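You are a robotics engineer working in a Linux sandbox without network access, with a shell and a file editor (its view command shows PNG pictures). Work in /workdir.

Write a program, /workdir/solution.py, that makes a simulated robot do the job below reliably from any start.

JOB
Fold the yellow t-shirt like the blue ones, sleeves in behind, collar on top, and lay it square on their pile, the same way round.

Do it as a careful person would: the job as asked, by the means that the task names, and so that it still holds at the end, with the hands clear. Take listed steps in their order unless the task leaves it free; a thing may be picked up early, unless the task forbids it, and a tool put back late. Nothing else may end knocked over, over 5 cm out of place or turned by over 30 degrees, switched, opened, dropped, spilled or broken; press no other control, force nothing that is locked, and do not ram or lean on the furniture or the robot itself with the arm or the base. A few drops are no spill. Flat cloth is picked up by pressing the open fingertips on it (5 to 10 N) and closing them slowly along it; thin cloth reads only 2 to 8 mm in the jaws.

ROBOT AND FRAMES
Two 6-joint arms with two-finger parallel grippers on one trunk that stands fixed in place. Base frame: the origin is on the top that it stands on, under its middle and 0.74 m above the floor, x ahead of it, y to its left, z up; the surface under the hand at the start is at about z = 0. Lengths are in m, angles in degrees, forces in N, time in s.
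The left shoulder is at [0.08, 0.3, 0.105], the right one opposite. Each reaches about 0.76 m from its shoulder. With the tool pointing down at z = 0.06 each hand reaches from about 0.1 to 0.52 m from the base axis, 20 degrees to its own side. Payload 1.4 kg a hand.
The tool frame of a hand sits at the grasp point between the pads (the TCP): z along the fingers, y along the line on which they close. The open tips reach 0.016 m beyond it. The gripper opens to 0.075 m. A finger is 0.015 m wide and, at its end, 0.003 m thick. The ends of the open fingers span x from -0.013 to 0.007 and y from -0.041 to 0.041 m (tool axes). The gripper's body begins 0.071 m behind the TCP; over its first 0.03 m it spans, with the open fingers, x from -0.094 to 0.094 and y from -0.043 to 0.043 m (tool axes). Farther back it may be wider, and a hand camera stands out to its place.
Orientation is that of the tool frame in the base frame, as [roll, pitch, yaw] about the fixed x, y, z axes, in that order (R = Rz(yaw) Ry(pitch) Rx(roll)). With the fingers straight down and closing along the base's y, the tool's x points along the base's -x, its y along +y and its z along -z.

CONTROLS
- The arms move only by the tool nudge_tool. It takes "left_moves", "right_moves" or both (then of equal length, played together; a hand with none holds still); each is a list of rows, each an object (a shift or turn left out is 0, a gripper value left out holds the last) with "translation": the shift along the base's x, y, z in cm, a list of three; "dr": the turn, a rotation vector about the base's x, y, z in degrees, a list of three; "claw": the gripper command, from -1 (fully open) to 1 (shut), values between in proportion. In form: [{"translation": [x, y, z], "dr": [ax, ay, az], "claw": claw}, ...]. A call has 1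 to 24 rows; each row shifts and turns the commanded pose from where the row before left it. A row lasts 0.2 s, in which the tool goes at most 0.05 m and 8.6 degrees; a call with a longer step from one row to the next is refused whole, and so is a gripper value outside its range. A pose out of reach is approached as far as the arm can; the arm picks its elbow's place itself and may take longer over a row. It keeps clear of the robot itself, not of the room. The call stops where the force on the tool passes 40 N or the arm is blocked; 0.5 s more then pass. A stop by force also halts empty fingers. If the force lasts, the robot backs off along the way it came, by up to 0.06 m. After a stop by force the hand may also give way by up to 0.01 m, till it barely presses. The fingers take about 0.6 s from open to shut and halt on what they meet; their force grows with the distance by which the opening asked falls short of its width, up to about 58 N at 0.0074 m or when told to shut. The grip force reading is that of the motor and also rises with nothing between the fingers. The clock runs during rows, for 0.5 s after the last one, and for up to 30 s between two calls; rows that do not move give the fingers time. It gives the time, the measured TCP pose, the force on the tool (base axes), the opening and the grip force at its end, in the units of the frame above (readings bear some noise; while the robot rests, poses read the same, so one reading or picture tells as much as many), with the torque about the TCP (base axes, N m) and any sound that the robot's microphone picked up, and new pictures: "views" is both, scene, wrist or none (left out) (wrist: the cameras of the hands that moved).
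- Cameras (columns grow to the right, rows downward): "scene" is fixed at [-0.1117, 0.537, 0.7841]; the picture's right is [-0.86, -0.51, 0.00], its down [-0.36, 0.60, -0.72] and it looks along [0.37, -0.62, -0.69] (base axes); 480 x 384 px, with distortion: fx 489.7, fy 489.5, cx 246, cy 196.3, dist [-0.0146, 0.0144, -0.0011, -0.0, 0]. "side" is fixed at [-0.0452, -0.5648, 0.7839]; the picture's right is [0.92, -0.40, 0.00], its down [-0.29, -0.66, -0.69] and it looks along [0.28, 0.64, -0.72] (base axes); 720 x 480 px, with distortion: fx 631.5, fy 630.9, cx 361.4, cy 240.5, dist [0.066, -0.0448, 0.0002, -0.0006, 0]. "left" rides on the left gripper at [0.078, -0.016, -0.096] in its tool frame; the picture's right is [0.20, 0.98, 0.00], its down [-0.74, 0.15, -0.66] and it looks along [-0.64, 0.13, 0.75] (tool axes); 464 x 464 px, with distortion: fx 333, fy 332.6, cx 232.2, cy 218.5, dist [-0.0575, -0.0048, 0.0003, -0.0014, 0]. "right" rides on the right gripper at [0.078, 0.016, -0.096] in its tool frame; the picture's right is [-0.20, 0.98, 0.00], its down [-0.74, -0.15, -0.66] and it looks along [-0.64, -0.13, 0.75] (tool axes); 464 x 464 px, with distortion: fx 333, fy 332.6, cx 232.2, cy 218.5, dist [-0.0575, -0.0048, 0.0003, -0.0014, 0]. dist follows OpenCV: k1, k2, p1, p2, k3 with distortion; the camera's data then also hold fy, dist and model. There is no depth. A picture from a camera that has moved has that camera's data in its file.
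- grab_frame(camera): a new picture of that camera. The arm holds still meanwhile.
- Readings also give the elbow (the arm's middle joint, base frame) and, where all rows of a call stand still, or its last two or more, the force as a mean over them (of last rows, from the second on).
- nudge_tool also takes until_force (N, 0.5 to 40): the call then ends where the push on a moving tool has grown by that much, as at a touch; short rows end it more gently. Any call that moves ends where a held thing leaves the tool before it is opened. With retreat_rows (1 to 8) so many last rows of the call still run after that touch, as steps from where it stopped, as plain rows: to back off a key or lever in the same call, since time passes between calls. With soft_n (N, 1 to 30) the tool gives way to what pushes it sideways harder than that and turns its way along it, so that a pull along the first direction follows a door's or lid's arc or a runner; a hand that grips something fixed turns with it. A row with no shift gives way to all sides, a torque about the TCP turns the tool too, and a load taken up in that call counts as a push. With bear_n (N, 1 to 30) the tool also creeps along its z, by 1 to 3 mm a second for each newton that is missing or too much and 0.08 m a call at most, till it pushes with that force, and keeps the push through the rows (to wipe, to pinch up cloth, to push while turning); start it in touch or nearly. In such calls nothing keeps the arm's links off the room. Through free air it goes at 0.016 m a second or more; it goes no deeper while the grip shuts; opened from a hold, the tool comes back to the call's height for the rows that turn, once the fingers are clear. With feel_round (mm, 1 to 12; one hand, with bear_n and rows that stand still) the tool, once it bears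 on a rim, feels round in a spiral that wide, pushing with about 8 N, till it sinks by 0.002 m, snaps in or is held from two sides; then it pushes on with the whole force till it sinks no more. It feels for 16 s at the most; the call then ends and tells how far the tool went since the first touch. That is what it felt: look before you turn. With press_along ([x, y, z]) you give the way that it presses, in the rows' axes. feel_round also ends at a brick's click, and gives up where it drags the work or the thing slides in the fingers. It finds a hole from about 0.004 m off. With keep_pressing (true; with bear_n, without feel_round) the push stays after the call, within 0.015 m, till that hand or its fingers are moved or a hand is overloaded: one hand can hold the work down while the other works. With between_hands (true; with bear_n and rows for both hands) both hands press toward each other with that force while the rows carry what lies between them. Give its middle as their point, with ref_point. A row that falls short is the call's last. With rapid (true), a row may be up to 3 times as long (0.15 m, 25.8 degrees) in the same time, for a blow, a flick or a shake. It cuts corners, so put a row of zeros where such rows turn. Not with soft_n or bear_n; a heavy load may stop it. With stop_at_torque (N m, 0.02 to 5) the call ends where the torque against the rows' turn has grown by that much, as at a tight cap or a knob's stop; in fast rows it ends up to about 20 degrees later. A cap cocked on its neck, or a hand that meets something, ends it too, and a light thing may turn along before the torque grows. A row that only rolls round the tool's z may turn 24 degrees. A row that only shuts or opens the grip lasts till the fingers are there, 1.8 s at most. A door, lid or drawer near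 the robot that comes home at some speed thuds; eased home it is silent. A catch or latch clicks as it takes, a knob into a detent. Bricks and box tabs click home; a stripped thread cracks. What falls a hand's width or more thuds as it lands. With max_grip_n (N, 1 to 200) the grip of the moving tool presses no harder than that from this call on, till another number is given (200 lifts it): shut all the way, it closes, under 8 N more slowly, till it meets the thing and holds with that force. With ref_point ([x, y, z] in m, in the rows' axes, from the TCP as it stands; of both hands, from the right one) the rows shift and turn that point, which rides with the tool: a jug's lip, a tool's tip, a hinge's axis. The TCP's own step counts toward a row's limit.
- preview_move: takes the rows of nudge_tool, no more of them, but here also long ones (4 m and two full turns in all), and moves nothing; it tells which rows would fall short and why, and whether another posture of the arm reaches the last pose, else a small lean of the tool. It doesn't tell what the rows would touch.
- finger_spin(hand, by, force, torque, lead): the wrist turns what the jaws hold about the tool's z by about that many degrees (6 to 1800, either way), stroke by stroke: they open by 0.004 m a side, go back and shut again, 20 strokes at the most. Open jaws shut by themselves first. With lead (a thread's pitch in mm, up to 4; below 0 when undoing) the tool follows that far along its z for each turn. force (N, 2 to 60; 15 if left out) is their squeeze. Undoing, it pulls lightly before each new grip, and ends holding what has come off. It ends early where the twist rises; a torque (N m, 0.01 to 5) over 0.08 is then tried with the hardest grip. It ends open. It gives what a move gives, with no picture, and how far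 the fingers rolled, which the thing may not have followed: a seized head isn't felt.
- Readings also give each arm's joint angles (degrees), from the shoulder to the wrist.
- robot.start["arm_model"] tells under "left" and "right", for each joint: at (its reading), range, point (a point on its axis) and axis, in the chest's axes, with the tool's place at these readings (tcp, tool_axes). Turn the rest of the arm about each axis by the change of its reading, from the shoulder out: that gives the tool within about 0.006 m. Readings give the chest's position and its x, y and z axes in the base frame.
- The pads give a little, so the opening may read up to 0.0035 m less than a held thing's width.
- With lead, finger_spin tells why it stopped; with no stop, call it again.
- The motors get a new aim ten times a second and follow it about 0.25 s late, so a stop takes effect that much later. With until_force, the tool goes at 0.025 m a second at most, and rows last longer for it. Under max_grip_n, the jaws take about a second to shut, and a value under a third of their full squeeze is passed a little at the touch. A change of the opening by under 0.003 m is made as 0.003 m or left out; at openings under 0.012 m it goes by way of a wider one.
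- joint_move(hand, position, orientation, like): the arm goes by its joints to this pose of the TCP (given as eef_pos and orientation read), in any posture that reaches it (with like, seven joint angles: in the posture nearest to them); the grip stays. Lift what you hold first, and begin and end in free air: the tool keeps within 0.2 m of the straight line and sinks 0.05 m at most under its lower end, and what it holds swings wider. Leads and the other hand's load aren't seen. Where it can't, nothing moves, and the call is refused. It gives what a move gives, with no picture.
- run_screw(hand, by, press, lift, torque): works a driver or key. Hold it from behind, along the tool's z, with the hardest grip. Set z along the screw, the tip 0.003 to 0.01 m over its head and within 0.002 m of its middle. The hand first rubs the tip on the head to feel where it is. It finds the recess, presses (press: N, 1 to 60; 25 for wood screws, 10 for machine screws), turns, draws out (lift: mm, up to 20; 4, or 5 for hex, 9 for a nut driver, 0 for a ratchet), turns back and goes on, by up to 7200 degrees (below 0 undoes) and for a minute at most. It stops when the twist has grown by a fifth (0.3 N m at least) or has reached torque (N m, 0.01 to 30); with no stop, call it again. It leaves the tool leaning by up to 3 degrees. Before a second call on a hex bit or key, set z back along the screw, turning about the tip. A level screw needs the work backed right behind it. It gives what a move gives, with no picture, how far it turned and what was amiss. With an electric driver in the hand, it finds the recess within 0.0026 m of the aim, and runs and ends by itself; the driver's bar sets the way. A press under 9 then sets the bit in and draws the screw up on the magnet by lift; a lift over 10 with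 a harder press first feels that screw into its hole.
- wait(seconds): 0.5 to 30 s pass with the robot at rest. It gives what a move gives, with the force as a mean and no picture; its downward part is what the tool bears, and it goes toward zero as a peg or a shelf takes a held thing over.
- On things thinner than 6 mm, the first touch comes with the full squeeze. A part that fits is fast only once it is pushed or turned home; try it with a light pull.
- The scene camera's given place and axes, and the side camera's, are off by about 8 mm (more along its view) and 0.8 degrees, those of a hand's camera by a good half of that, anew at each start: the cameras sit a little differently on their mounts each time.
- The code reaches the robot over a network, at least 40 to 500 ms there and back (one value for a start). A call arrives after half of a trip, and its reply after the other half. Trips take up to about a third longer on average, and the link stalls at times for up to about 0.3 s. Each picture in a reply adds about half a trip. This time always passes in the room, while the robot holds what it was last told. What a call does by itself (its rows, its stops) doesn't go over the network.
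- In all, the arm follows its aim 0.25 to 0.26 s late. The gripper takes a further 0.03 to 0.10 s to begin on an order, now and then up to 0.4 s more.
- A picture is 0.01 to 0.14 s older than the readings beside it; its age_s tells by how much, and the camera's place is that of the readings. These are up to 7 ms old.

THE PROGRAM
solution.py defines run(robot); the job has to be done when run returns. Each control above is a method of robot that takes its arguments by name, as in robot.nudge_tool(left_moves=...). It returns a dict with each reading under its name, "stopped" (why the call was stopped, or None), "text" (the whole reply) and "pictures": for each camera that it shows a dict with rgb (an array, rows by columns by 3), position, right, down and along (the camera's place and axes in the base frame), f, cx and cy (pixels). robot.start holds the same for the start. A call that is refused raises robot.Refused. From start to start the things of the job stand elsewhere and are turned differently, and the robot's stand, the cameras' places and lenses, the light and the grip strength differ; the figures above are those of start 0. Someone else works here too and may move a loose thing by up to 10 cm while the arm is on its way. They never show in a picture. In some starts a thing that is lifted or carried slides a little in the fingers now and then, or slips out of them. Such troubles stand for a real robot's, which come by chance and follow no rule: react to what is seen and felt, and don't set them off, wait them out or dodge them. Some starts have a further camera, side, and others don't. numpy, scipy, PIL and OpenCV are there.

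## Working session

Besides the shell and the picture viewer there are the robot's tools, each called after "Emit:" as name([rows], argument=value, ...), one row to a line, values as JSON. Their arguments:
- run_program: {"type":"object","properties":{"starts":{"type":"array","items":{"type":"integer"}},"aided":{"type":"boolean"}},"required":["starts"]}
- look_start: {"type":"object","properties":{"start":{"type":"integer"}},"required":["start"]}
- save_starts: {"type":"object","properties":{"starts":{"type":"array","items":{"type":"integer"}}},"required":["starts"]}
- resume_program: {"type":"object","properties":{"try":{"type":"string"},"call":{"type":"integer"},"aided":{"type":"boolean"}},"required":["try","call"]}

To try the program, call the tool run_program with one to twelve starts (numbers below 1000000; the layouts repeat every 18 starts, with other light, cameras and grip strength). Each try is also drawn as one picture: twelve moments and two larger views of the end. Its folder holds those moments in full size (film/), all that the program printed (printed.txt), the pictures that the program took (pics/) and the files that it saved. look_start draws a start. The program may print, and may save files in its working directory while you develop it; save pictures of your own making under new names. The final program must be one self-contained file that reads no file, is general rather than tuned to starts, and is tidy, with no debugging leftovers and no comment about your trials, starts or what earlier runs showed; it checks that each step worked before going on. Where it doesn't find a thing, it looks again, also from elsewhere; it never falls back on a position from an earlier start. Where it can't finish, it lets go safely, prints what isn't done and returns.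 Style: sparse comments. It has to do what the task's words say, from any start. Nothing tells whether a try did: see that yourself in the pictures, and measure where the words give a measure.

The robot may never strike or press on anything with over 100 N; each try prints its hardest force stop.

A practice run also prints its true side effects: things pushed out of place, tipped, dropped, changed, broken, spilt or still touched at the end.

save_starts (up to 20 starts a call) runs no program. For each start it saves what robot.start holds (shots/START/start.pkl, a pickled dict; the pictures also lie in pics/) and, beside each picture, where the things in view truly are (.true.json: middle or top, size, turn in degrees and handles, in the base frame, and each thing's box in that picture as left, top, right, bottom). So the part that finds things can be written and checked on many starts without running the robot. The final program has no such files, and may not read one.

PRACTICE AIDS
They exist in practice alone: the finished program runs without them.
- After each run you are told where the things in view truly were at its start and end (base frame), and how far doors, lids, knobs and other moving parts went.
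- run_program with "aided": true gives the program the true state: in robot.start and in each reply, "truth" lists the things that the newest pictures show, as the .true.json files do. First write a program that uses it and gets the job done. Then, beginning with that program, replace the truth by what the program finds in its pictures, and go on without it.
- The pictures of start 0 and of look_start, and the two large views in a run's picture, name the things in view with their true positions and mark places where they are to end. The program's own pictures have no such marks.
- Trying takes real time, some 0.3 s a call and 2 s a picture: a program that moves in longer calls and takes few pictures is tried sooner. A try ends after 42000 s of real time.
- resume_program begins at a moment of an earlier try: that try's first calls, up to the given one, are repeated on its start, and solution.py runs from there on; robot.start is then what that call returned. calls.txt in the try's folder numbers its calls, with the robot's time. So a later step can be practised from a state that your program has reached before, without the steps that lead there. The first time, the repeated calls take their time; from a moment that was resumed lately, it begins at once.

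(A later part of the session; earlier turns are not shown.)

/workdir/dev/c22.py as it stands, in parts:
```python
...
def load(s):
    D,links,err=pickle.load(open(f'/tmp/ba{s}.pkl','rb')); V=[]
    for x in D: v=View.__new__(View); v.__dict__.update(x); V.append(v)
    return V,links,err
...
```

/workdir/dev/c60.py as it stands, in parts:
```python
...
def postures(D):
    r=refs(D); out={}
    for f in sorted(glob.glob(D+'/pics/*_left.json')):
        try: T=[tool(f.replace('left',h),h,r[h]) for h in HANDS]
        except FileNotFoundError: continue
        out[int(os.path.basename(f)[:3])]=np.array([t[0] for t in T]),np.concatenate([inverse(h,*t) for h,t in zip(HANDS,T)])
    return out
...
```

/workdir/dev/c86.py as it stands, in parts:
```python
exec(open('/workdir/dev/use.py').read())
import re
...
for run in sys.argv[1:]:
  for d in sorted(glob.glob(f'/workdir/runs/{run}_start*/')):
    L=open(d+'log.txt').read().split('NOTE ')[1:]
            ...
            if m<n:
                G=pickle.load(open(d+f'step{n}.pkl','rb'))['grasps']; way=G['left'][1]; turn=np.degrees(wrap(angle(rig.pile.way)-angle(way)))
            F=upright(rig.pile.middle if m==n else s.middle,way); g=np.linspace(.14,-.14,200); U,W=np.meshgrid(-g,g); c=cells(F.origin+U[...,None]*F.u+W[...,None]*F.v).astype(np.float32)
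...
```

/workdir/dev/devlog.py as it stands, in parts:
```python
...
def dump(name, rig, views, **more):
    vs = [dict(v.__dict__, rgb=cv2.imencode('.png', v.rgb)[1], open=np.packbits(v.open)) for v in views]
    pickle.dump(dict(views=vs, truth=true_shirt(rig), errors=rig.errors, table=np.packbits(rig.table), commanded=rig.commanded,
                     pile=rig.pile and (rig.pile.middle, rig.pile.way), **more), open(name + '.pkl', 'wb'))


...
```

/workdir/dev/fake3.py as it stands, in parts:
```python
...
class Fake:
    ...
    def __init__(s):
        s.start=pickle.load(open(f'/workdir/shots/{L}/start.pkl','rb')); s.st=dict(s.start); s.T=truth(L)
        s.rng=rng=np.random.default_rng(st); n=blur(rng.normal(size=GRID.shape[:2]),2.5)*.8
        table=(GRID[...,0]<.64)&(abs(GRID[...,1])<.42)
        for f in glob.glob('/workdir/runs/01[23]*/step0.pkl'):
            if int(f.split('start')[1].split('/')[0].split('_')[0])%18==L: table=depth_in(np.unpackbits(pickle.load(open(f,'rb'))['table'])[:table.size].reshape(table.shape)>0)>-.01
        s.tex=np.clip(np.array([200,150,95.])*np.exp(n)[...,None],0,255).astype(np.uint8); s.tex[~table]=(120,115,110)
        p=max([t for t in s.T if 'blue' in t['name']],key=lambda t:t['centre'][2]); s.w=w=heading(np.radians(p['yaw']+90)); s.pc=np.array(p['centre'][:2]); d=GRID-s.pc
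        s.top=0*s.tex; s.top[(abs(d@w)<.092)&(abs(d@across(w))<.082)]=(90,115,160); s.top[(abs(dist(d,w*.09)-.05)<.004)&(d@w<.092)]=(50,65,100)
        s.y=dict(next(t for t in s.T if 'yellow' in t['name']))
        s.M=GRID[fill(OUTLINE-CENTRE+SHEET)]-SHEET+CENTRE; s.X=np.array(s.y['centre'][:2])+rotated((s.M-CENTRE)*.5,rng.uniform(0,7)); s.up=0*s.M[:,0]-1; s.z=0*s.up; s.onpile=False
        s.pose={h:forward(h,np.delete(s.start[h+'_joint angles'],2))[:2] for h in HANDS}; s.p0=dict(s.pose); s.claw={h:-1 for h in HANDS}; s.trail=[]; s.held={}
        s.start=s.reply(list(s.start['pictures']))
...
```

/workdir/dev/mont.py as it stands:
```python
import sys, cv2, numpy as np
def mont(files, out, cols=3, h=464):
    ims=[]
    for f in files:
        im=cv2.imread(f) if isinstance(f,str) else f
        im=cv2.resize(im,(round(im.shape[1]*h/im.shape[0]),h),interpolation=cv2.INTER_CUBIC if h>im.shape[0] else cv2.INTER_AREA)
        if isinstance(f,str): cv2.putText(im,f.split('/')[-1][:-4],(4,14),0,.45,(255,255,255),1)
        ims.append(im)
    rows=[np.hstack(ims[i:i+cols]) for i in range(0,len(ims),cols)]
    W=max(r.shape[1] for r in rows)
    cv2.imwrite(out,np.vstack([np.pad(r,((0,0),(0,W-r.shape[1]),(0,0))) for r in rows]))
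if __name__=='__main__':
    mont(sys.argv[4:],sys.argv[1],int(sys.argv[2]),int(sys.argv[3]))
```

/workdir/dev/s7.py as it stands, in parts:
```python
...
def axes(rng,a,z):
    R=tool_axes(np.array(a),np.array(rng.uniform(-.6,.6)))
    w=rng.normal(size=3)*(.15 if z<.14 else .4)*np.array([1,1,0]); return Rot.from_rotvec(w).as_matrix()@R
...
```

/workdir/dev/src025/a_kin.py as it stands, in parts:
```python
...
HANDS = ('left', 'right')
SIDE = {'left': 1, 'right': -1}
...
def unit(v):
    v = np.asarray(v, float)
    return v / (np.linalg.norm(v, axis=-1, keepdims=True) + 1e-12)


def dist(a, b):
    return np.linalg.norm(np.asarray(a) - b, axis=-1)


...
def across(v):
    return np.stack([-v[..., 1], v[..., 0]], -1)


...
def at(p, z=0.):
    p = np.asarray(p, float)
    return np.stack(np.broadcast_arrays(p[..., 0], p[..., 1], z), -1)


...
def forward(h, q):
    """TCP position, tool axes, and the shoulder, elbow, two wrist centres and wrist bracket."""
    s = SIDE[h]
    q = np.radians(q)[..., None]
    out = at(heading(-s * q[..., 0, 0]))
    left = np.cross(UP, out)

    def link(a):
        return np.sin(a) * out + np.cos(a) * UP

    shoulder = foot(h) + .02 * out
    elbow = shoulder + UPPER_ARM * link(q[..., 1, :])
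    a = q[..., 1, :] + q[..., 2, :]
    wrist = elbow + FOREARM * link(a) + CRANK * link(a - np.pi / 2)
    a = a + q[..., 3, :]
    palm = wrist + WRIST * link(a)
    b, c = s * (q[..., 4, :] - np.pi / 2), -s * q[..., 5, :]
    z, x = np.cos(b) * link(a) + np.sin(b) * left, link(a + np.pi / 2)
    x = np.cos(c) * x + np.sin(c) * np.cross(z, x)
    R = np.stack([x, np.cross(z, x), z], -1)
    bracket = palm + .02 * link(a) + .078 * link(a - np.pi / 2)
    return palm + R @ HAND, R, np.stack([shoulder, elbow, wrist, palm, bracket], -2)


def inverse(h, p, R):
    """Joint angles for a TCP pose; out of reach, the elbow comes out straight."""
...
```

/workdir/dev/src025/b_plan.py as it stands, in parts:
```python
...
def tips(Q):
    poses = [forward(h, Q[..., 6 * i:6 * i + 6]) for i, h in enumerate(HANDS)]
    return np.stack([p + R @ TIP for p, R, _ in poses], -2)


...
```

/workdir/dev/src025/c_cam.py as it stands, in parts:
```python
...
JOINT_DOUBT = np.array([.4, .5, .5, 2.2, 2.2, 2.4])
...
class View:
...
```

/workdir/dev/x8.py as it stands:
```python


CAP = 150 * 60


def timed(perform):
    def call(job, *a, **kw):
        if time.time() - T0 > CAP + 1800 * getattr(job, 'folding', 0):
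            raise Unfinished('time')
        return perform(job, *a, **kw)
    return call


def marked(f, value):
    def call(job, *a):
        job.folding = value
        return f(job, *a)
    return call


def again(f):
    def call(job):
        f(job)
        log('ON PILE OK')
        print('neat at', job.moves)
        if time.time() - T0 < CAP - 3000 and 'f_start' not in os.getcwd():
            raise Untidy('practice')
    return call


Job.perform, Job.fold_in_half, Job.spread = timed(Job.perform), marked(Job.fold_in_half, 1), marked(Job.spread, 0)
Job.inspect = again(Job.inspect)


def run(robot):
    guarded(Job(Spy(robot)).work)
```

View /workdir/v/a.png

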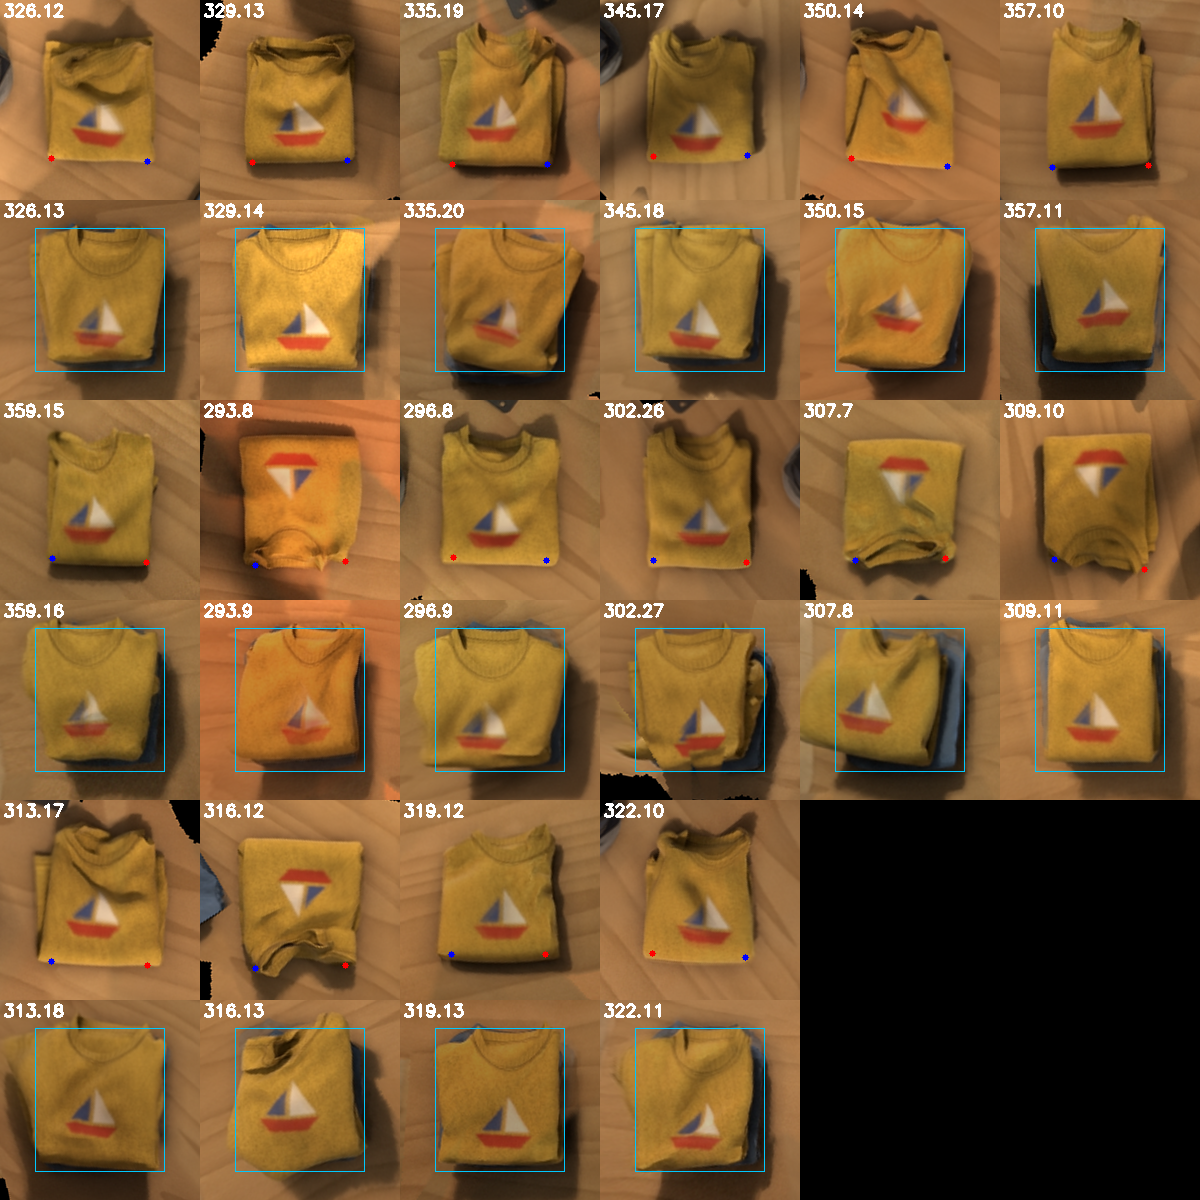

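```bash
cd /workdir; export OMP_NUM_THREADS=1 OPENBLAS_NUM_THREADS=1; cat > dev/c87.py <<'EOF'
"""hand poses in the carries, relative to the line between the hands"""
exec(open('/workdir/dev/use.py').read())
import re
@lru_cache(None)
def mount(s,h):
    st=pickle.load(open(f'/workdir/shots/{s%18}/start.pkl','rb')); v=View(h,st); p0,R0,_=forward(h,v.joints); return v.axes@R0,(v.eye-p0)@R0
def pose(f,s,h):
    j=json.load(open(f)); A,e=mount(s,h); u,_,w=np.linalg.svd([j[a] for a in ('right','down','along')]); R=(u@w).T@A
    return inverse(h,np.array(j['position'])-R@e,R)
OUT={}
for run in sys.argv[1:]:
  for d in sorted(glob.glob(f'/workdir/runs/{run}_start*/')):
    s=int(d[-4:-1]); L=open(d+'log.txt').read().split('NOTE ')[1:]; e=pickle.load(open(d+'step0.pkl','rb'))['errors']; off=np.concatenate([JOINT_DOUBT*e[h][:6] for h in HANDS]); PS=None
    for n,b in enumerate(L):
        l=[x for x in b.split('\n') if x.startswith('PACKET') and ' mis ' in x]
        if not l or 'BY collar' in ([x for x in L[n-1].split('\n') if x.startswith('BY')] or [''])[-1]: continue
        if PS is None:
            PS={int(f.split('/')[-1][:3]):np.r_[pose(f,s,'left'),pose(f.replace('_left','_right'),s,'right')] for f in sorted(glob.glob(d+'pics/*_left.json'))[1:] if os.path.exists(f.replace('_left','_right'))}
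        rows=[x for x in L[n-1].split('\n') if ' op 0.00' in x]; G=pickle.load(open(d+f'step{n}.pkl','rb'))['grasps']; sg=np.sign(across(unit(G['left'][0]-G['right'][0]))@G['left'][1]); o='%d.%-2d w%s '%(s,n,l[0].replace('[',' ').split()[3][:5] if l[0].replace('[',' ').replace(']',' ').split()[3] else '')
        o='%d.%-2d w%.3f'%(s,n,float(l[0].replace('[',' ').replace(']',' ').split()[3])); ks=[]
        for x in rows:
            p=np.array(re.findall(r' l \[([^\]]*)\]',x)[0].split(),float); k=min(PS,key=lambda k:dist(forward('left',PS[k][:6])[0],p)); q=PS[k]+off; ks.append(k)
            T=tips(q)+np.array([.004*e[h][6:9] for h in HANDS]); u=unit(at(T[0]-T[1])); v=sg*at(across(u)); o+=' | z%.2f s%.3f'%(T[:,2].mean(),dist(*T))
            for h,qq in zip(HANDS,(q[:6],q[6:])):
                R=forward(h,qq)[1]; y=R[:,1]*np.sign(R[:,1]@v); out=u*SIDE[h]
                o+=' [%3.0f %3.0f %3.0f]'%(np.degrees(np.arctan2(y@out,y@v)),np.degrees(np.arcsin(R[:,2]@out)),np.degrees(np.arcsin(R[:,2]@v)))
        print(o); OUT[s,n]=(d,ks)
pickle.dump(OUT,open('/tmp/carries.pkl','wb'))
EOF
echo "per hand: [toe-out, tips-out, tips-forward]"; python3 dev/c87.py 025 024 023
```

```text
per hand: [toe-out, tips-out, tips-forward]
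360.15 w0.232 | z0.02 s0.128 [-27   1  -4] [-26 -11   0] | z0.25 s0.137 [ -3 -23  21] [  9  15 -25] | z0.14 s0.137 [  2 -17  26] [ 10  21 -28] | z0.06 s0.139 [ -2 -15  22] [  6  15 -28]
361.14 w0.206 | z0.02 s0.127 [ -4 -30  -6] [ 43 -12  17] | z0.23 s0.128 [ -4 -28  -5] [ 12 -12  35] | z0.23 s0.130 [  7  22  57] [-13 -37  -8] | z0.06 s0.133 [ 38  24  52] [ -1 -34  -3]
362.12 w0.165 | z0.02 s0.130 [ -4 -24  -3] [  9 -19   4] | z0.22 s0.133 [ -9 -20 -19] [  6 -26   4] | z0.19 s0.129 [  2 -44  15] [-30  10 -18] | z0.06 s0.134 [ -8 -34  17] [-15  10 -19]
364.20 w0.185 | z0.02 s0.134 [ -4 -16  -3] [ 11 -26  10] | z0.24 s0.138 [ -4 -21  16] [ 12 -41  22] | z0.24 s0.140 [ -3  20  59] [  3 -27  -2] | z0.06 s0.144 [ 28  20  55] [  6 -29   1]
366.16 w0.209 | z0.02 s0.130 [-32   3   2] [  1 -36   5] | z0.24 s0.134 [-20  11 -20] [ 11 -43  18] | z0.24 s0.132 [ 13 -52  12] [-20  16 -17] | z0.07 s0.131 [ -3 -34  16] [ -5  -3   5]
367.10 w0.205 | z0.02 s0.133 [ -1 -30  -4] [ 38 -15  14] | z0.24 s0.137 [ -4 -25 -14] [ 16 -15  33] | z0.24 s0.129 [  2  11  44] [ -3 -44   2] | z0.06 s0.132 [ 17   8  31] [  2 -32  -6]
370.10 w0.171 | z0.02 s0.131 [ -4 -24  -3] [ 13 -24   8] | z0.21 s0.135 [ -3 -23 -11] [ -3 -27  -9] | z0.11 s0.137 [  5 -27  12] [  2  -2 -40] | z0.06 s0.140 [  0 -26  16] [  2  -2 -50]
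370.25 w0.203 | z0.01 s0.126 [  6 -16   3] [ -5 -17  -2] | z0.23 s0.132 [ -9  17  38] [ -4 -26 -11] | z0.11 s0.138 [ -2  21  26] [ -2  -1 -41] | z0.06 s0.137 [  4  22  20] [ -3  -3 -50]
371.13 w0.185 | z0.02 s0.130 [ -4 -24  -2] [  8 -21   7] | z0.23 s0.133 [ -5 -26   8] [ 10 -27  27] | z0.23 s0.142 [ -3  16  58] [ -1 -27   1] | z0.06 s0.144 [ 24  12  58] [  3 -27   3]
374.13 w0.176 | z0.02 s0.131 [  4 -19   0] [ -5 -24  -2] | z0.22 s0.137 [  8 -20  12] [  0 -36  30] | z0.13 s0.135 [  8   1   6] [ -0 -60   5] | z0.06 s0.137 [ 10   6   0] [ -3 -50  -4]
326.13 w0.177 | z0.02 s0.131 [ -4 -22  -3] [  3 -19   1] | z0.22 s0.133 [ -8 -22 -15] [  4 -24   2] | z0.18 s0.135 [  5 -41  18] [-32  11 -17] | z0.06 s0.137 [ -3 -32  20] [-20  12 -18]
329.14 w0.161 | z0.02 s0.131 [  2 -22   0] [ -3 -22  -3] | z0.22 s0.133 [ -0 -47   7] [-18   9 -16] | z0.06 s0.133 [  1 -33  15] [ -8   3  -6]
335.20 w0.186 | z0.02 s0.130 [ 14 -13   4] [-12  -5  -1] | z0.23 s0.133 [  0 -34  22] [ 10  14 -21] | z0.13 s0.132 [ 10 -49  22] [  2  25 -14] | z0.06 s0.127 [-13 -59  -7] [ 14  25  -9]
345.18 w0.163 | z0.02 s0.133 [  0 -24  -2] [ -1 -20  -0] | z0.21 s0.137 [ -1 -26  -7] [ -2 -23  -2] | z0.13 s0.138 [  0 -24   5] [  1 -13 -16] | z0.06 s0.138 [ -1 -25  10] [  1 -13 -24]
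350.15 w0.179 | z0.02 s0.130 [ -7 -24  -4] [  6 -19   1] | z0.23 s0.132 [-10 -18 -19] [  6 -25   2] | z0.20 s0.131 [ -1 -39   9] [-18  10 -25] | z0.07 s0.131 [ -6 -32  14] [ -7  13 -31]
357.11 w0.160 | z0.02 s0.133 [ 16 -18   5] [ -3 -29  -3] | z0.24 s0.140 [ -2   4  39] [  6 -34   2] | z0.14 s0.143 [  7   2  25] [  2 -37   2] | z0.06 s0.140 [ 15  -7  10] [  2 -35   1]
359.16 w0.180 | z0.02 s0.131 [  1 -10  -0] [ -5 -22  -2] | z0.23 s0.133 [-14  20  35] [  1 -33  -5] | z0.07 s0.135 [ -0  23  29] [ -1 -34 -26] | z0.06 s0.139 [  1  23  29] [ -0 -34 -27]
296.9  w0.190 | z0.02 s0.127 [ -5 -24  -4] [  6 -20   2] | z0.22 s0.130 [ -8 -21 -17] [  5 -25   2] | z0.18 s0.129 [  2 -40  12] [-19   9 -23] | z0.07 s0.129 [ -2 -35  15] [ -8  13 -29]
302.27 w0.174 | z0.02 s0.123 [ 21 -11  10] [-21 -27 -15] | z0.23 s0.134 [ 20  -6  33] [-12 -13 -23] | z0.23 s0.130 [ -3   6  20] [ 16 -68  18] | z0.07 s0.130 [  1 -18  11] [  1 -53  -2]
313.18 w0.190 | z0.02 s0.125 [  6 -28   1] [ 36 -21  15] | z0.23 s0.129 [ -2 -28  -6] [  6 -17  26] | z0.23 s0.126 [  6  14  40] [ -4 -41  -2] | z0.06 s0.126 [ 25   5  29] [ -3 -30 -12]
319.13 w0.169 | z0.02 s0.127 [ -1 -22   0] [ -2 -22  -0] | z0.22 s0.131 [  2 -26  16] [  1 -38  10] | z0.11 s0.134 [ -0 -17   7] [  3 -30  11] | z0.06 s0.134 [  3 -17   5] [ -3 -21  10]
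322.11 w0.165 | z0.02 s0.125 [ -2 -25  -2] [  2 -23   1] | z0.22 s0.131 [ -4 -25  -9] [ -1 -28  -6] | z0.16 s0.130 [ -3 -31  12] [-27  23 -40] | z0.06 s0.132 [ -5 -27  12] [-25  21 -47]
```

```bash
cd /workdir && wc -l src/*.py dev/common.py dev/x8.py
```

```text
   163 src/a_kin.py
   306 src/b_plan.py
   343 src/c_cam.py
   271 src/d_rig.py
   227 src/e_shirt.py
   179 src/f_room.py
   520 src/g_job.py
    46 dev/common.py
    36 dev/x8.py
  2091 total
```

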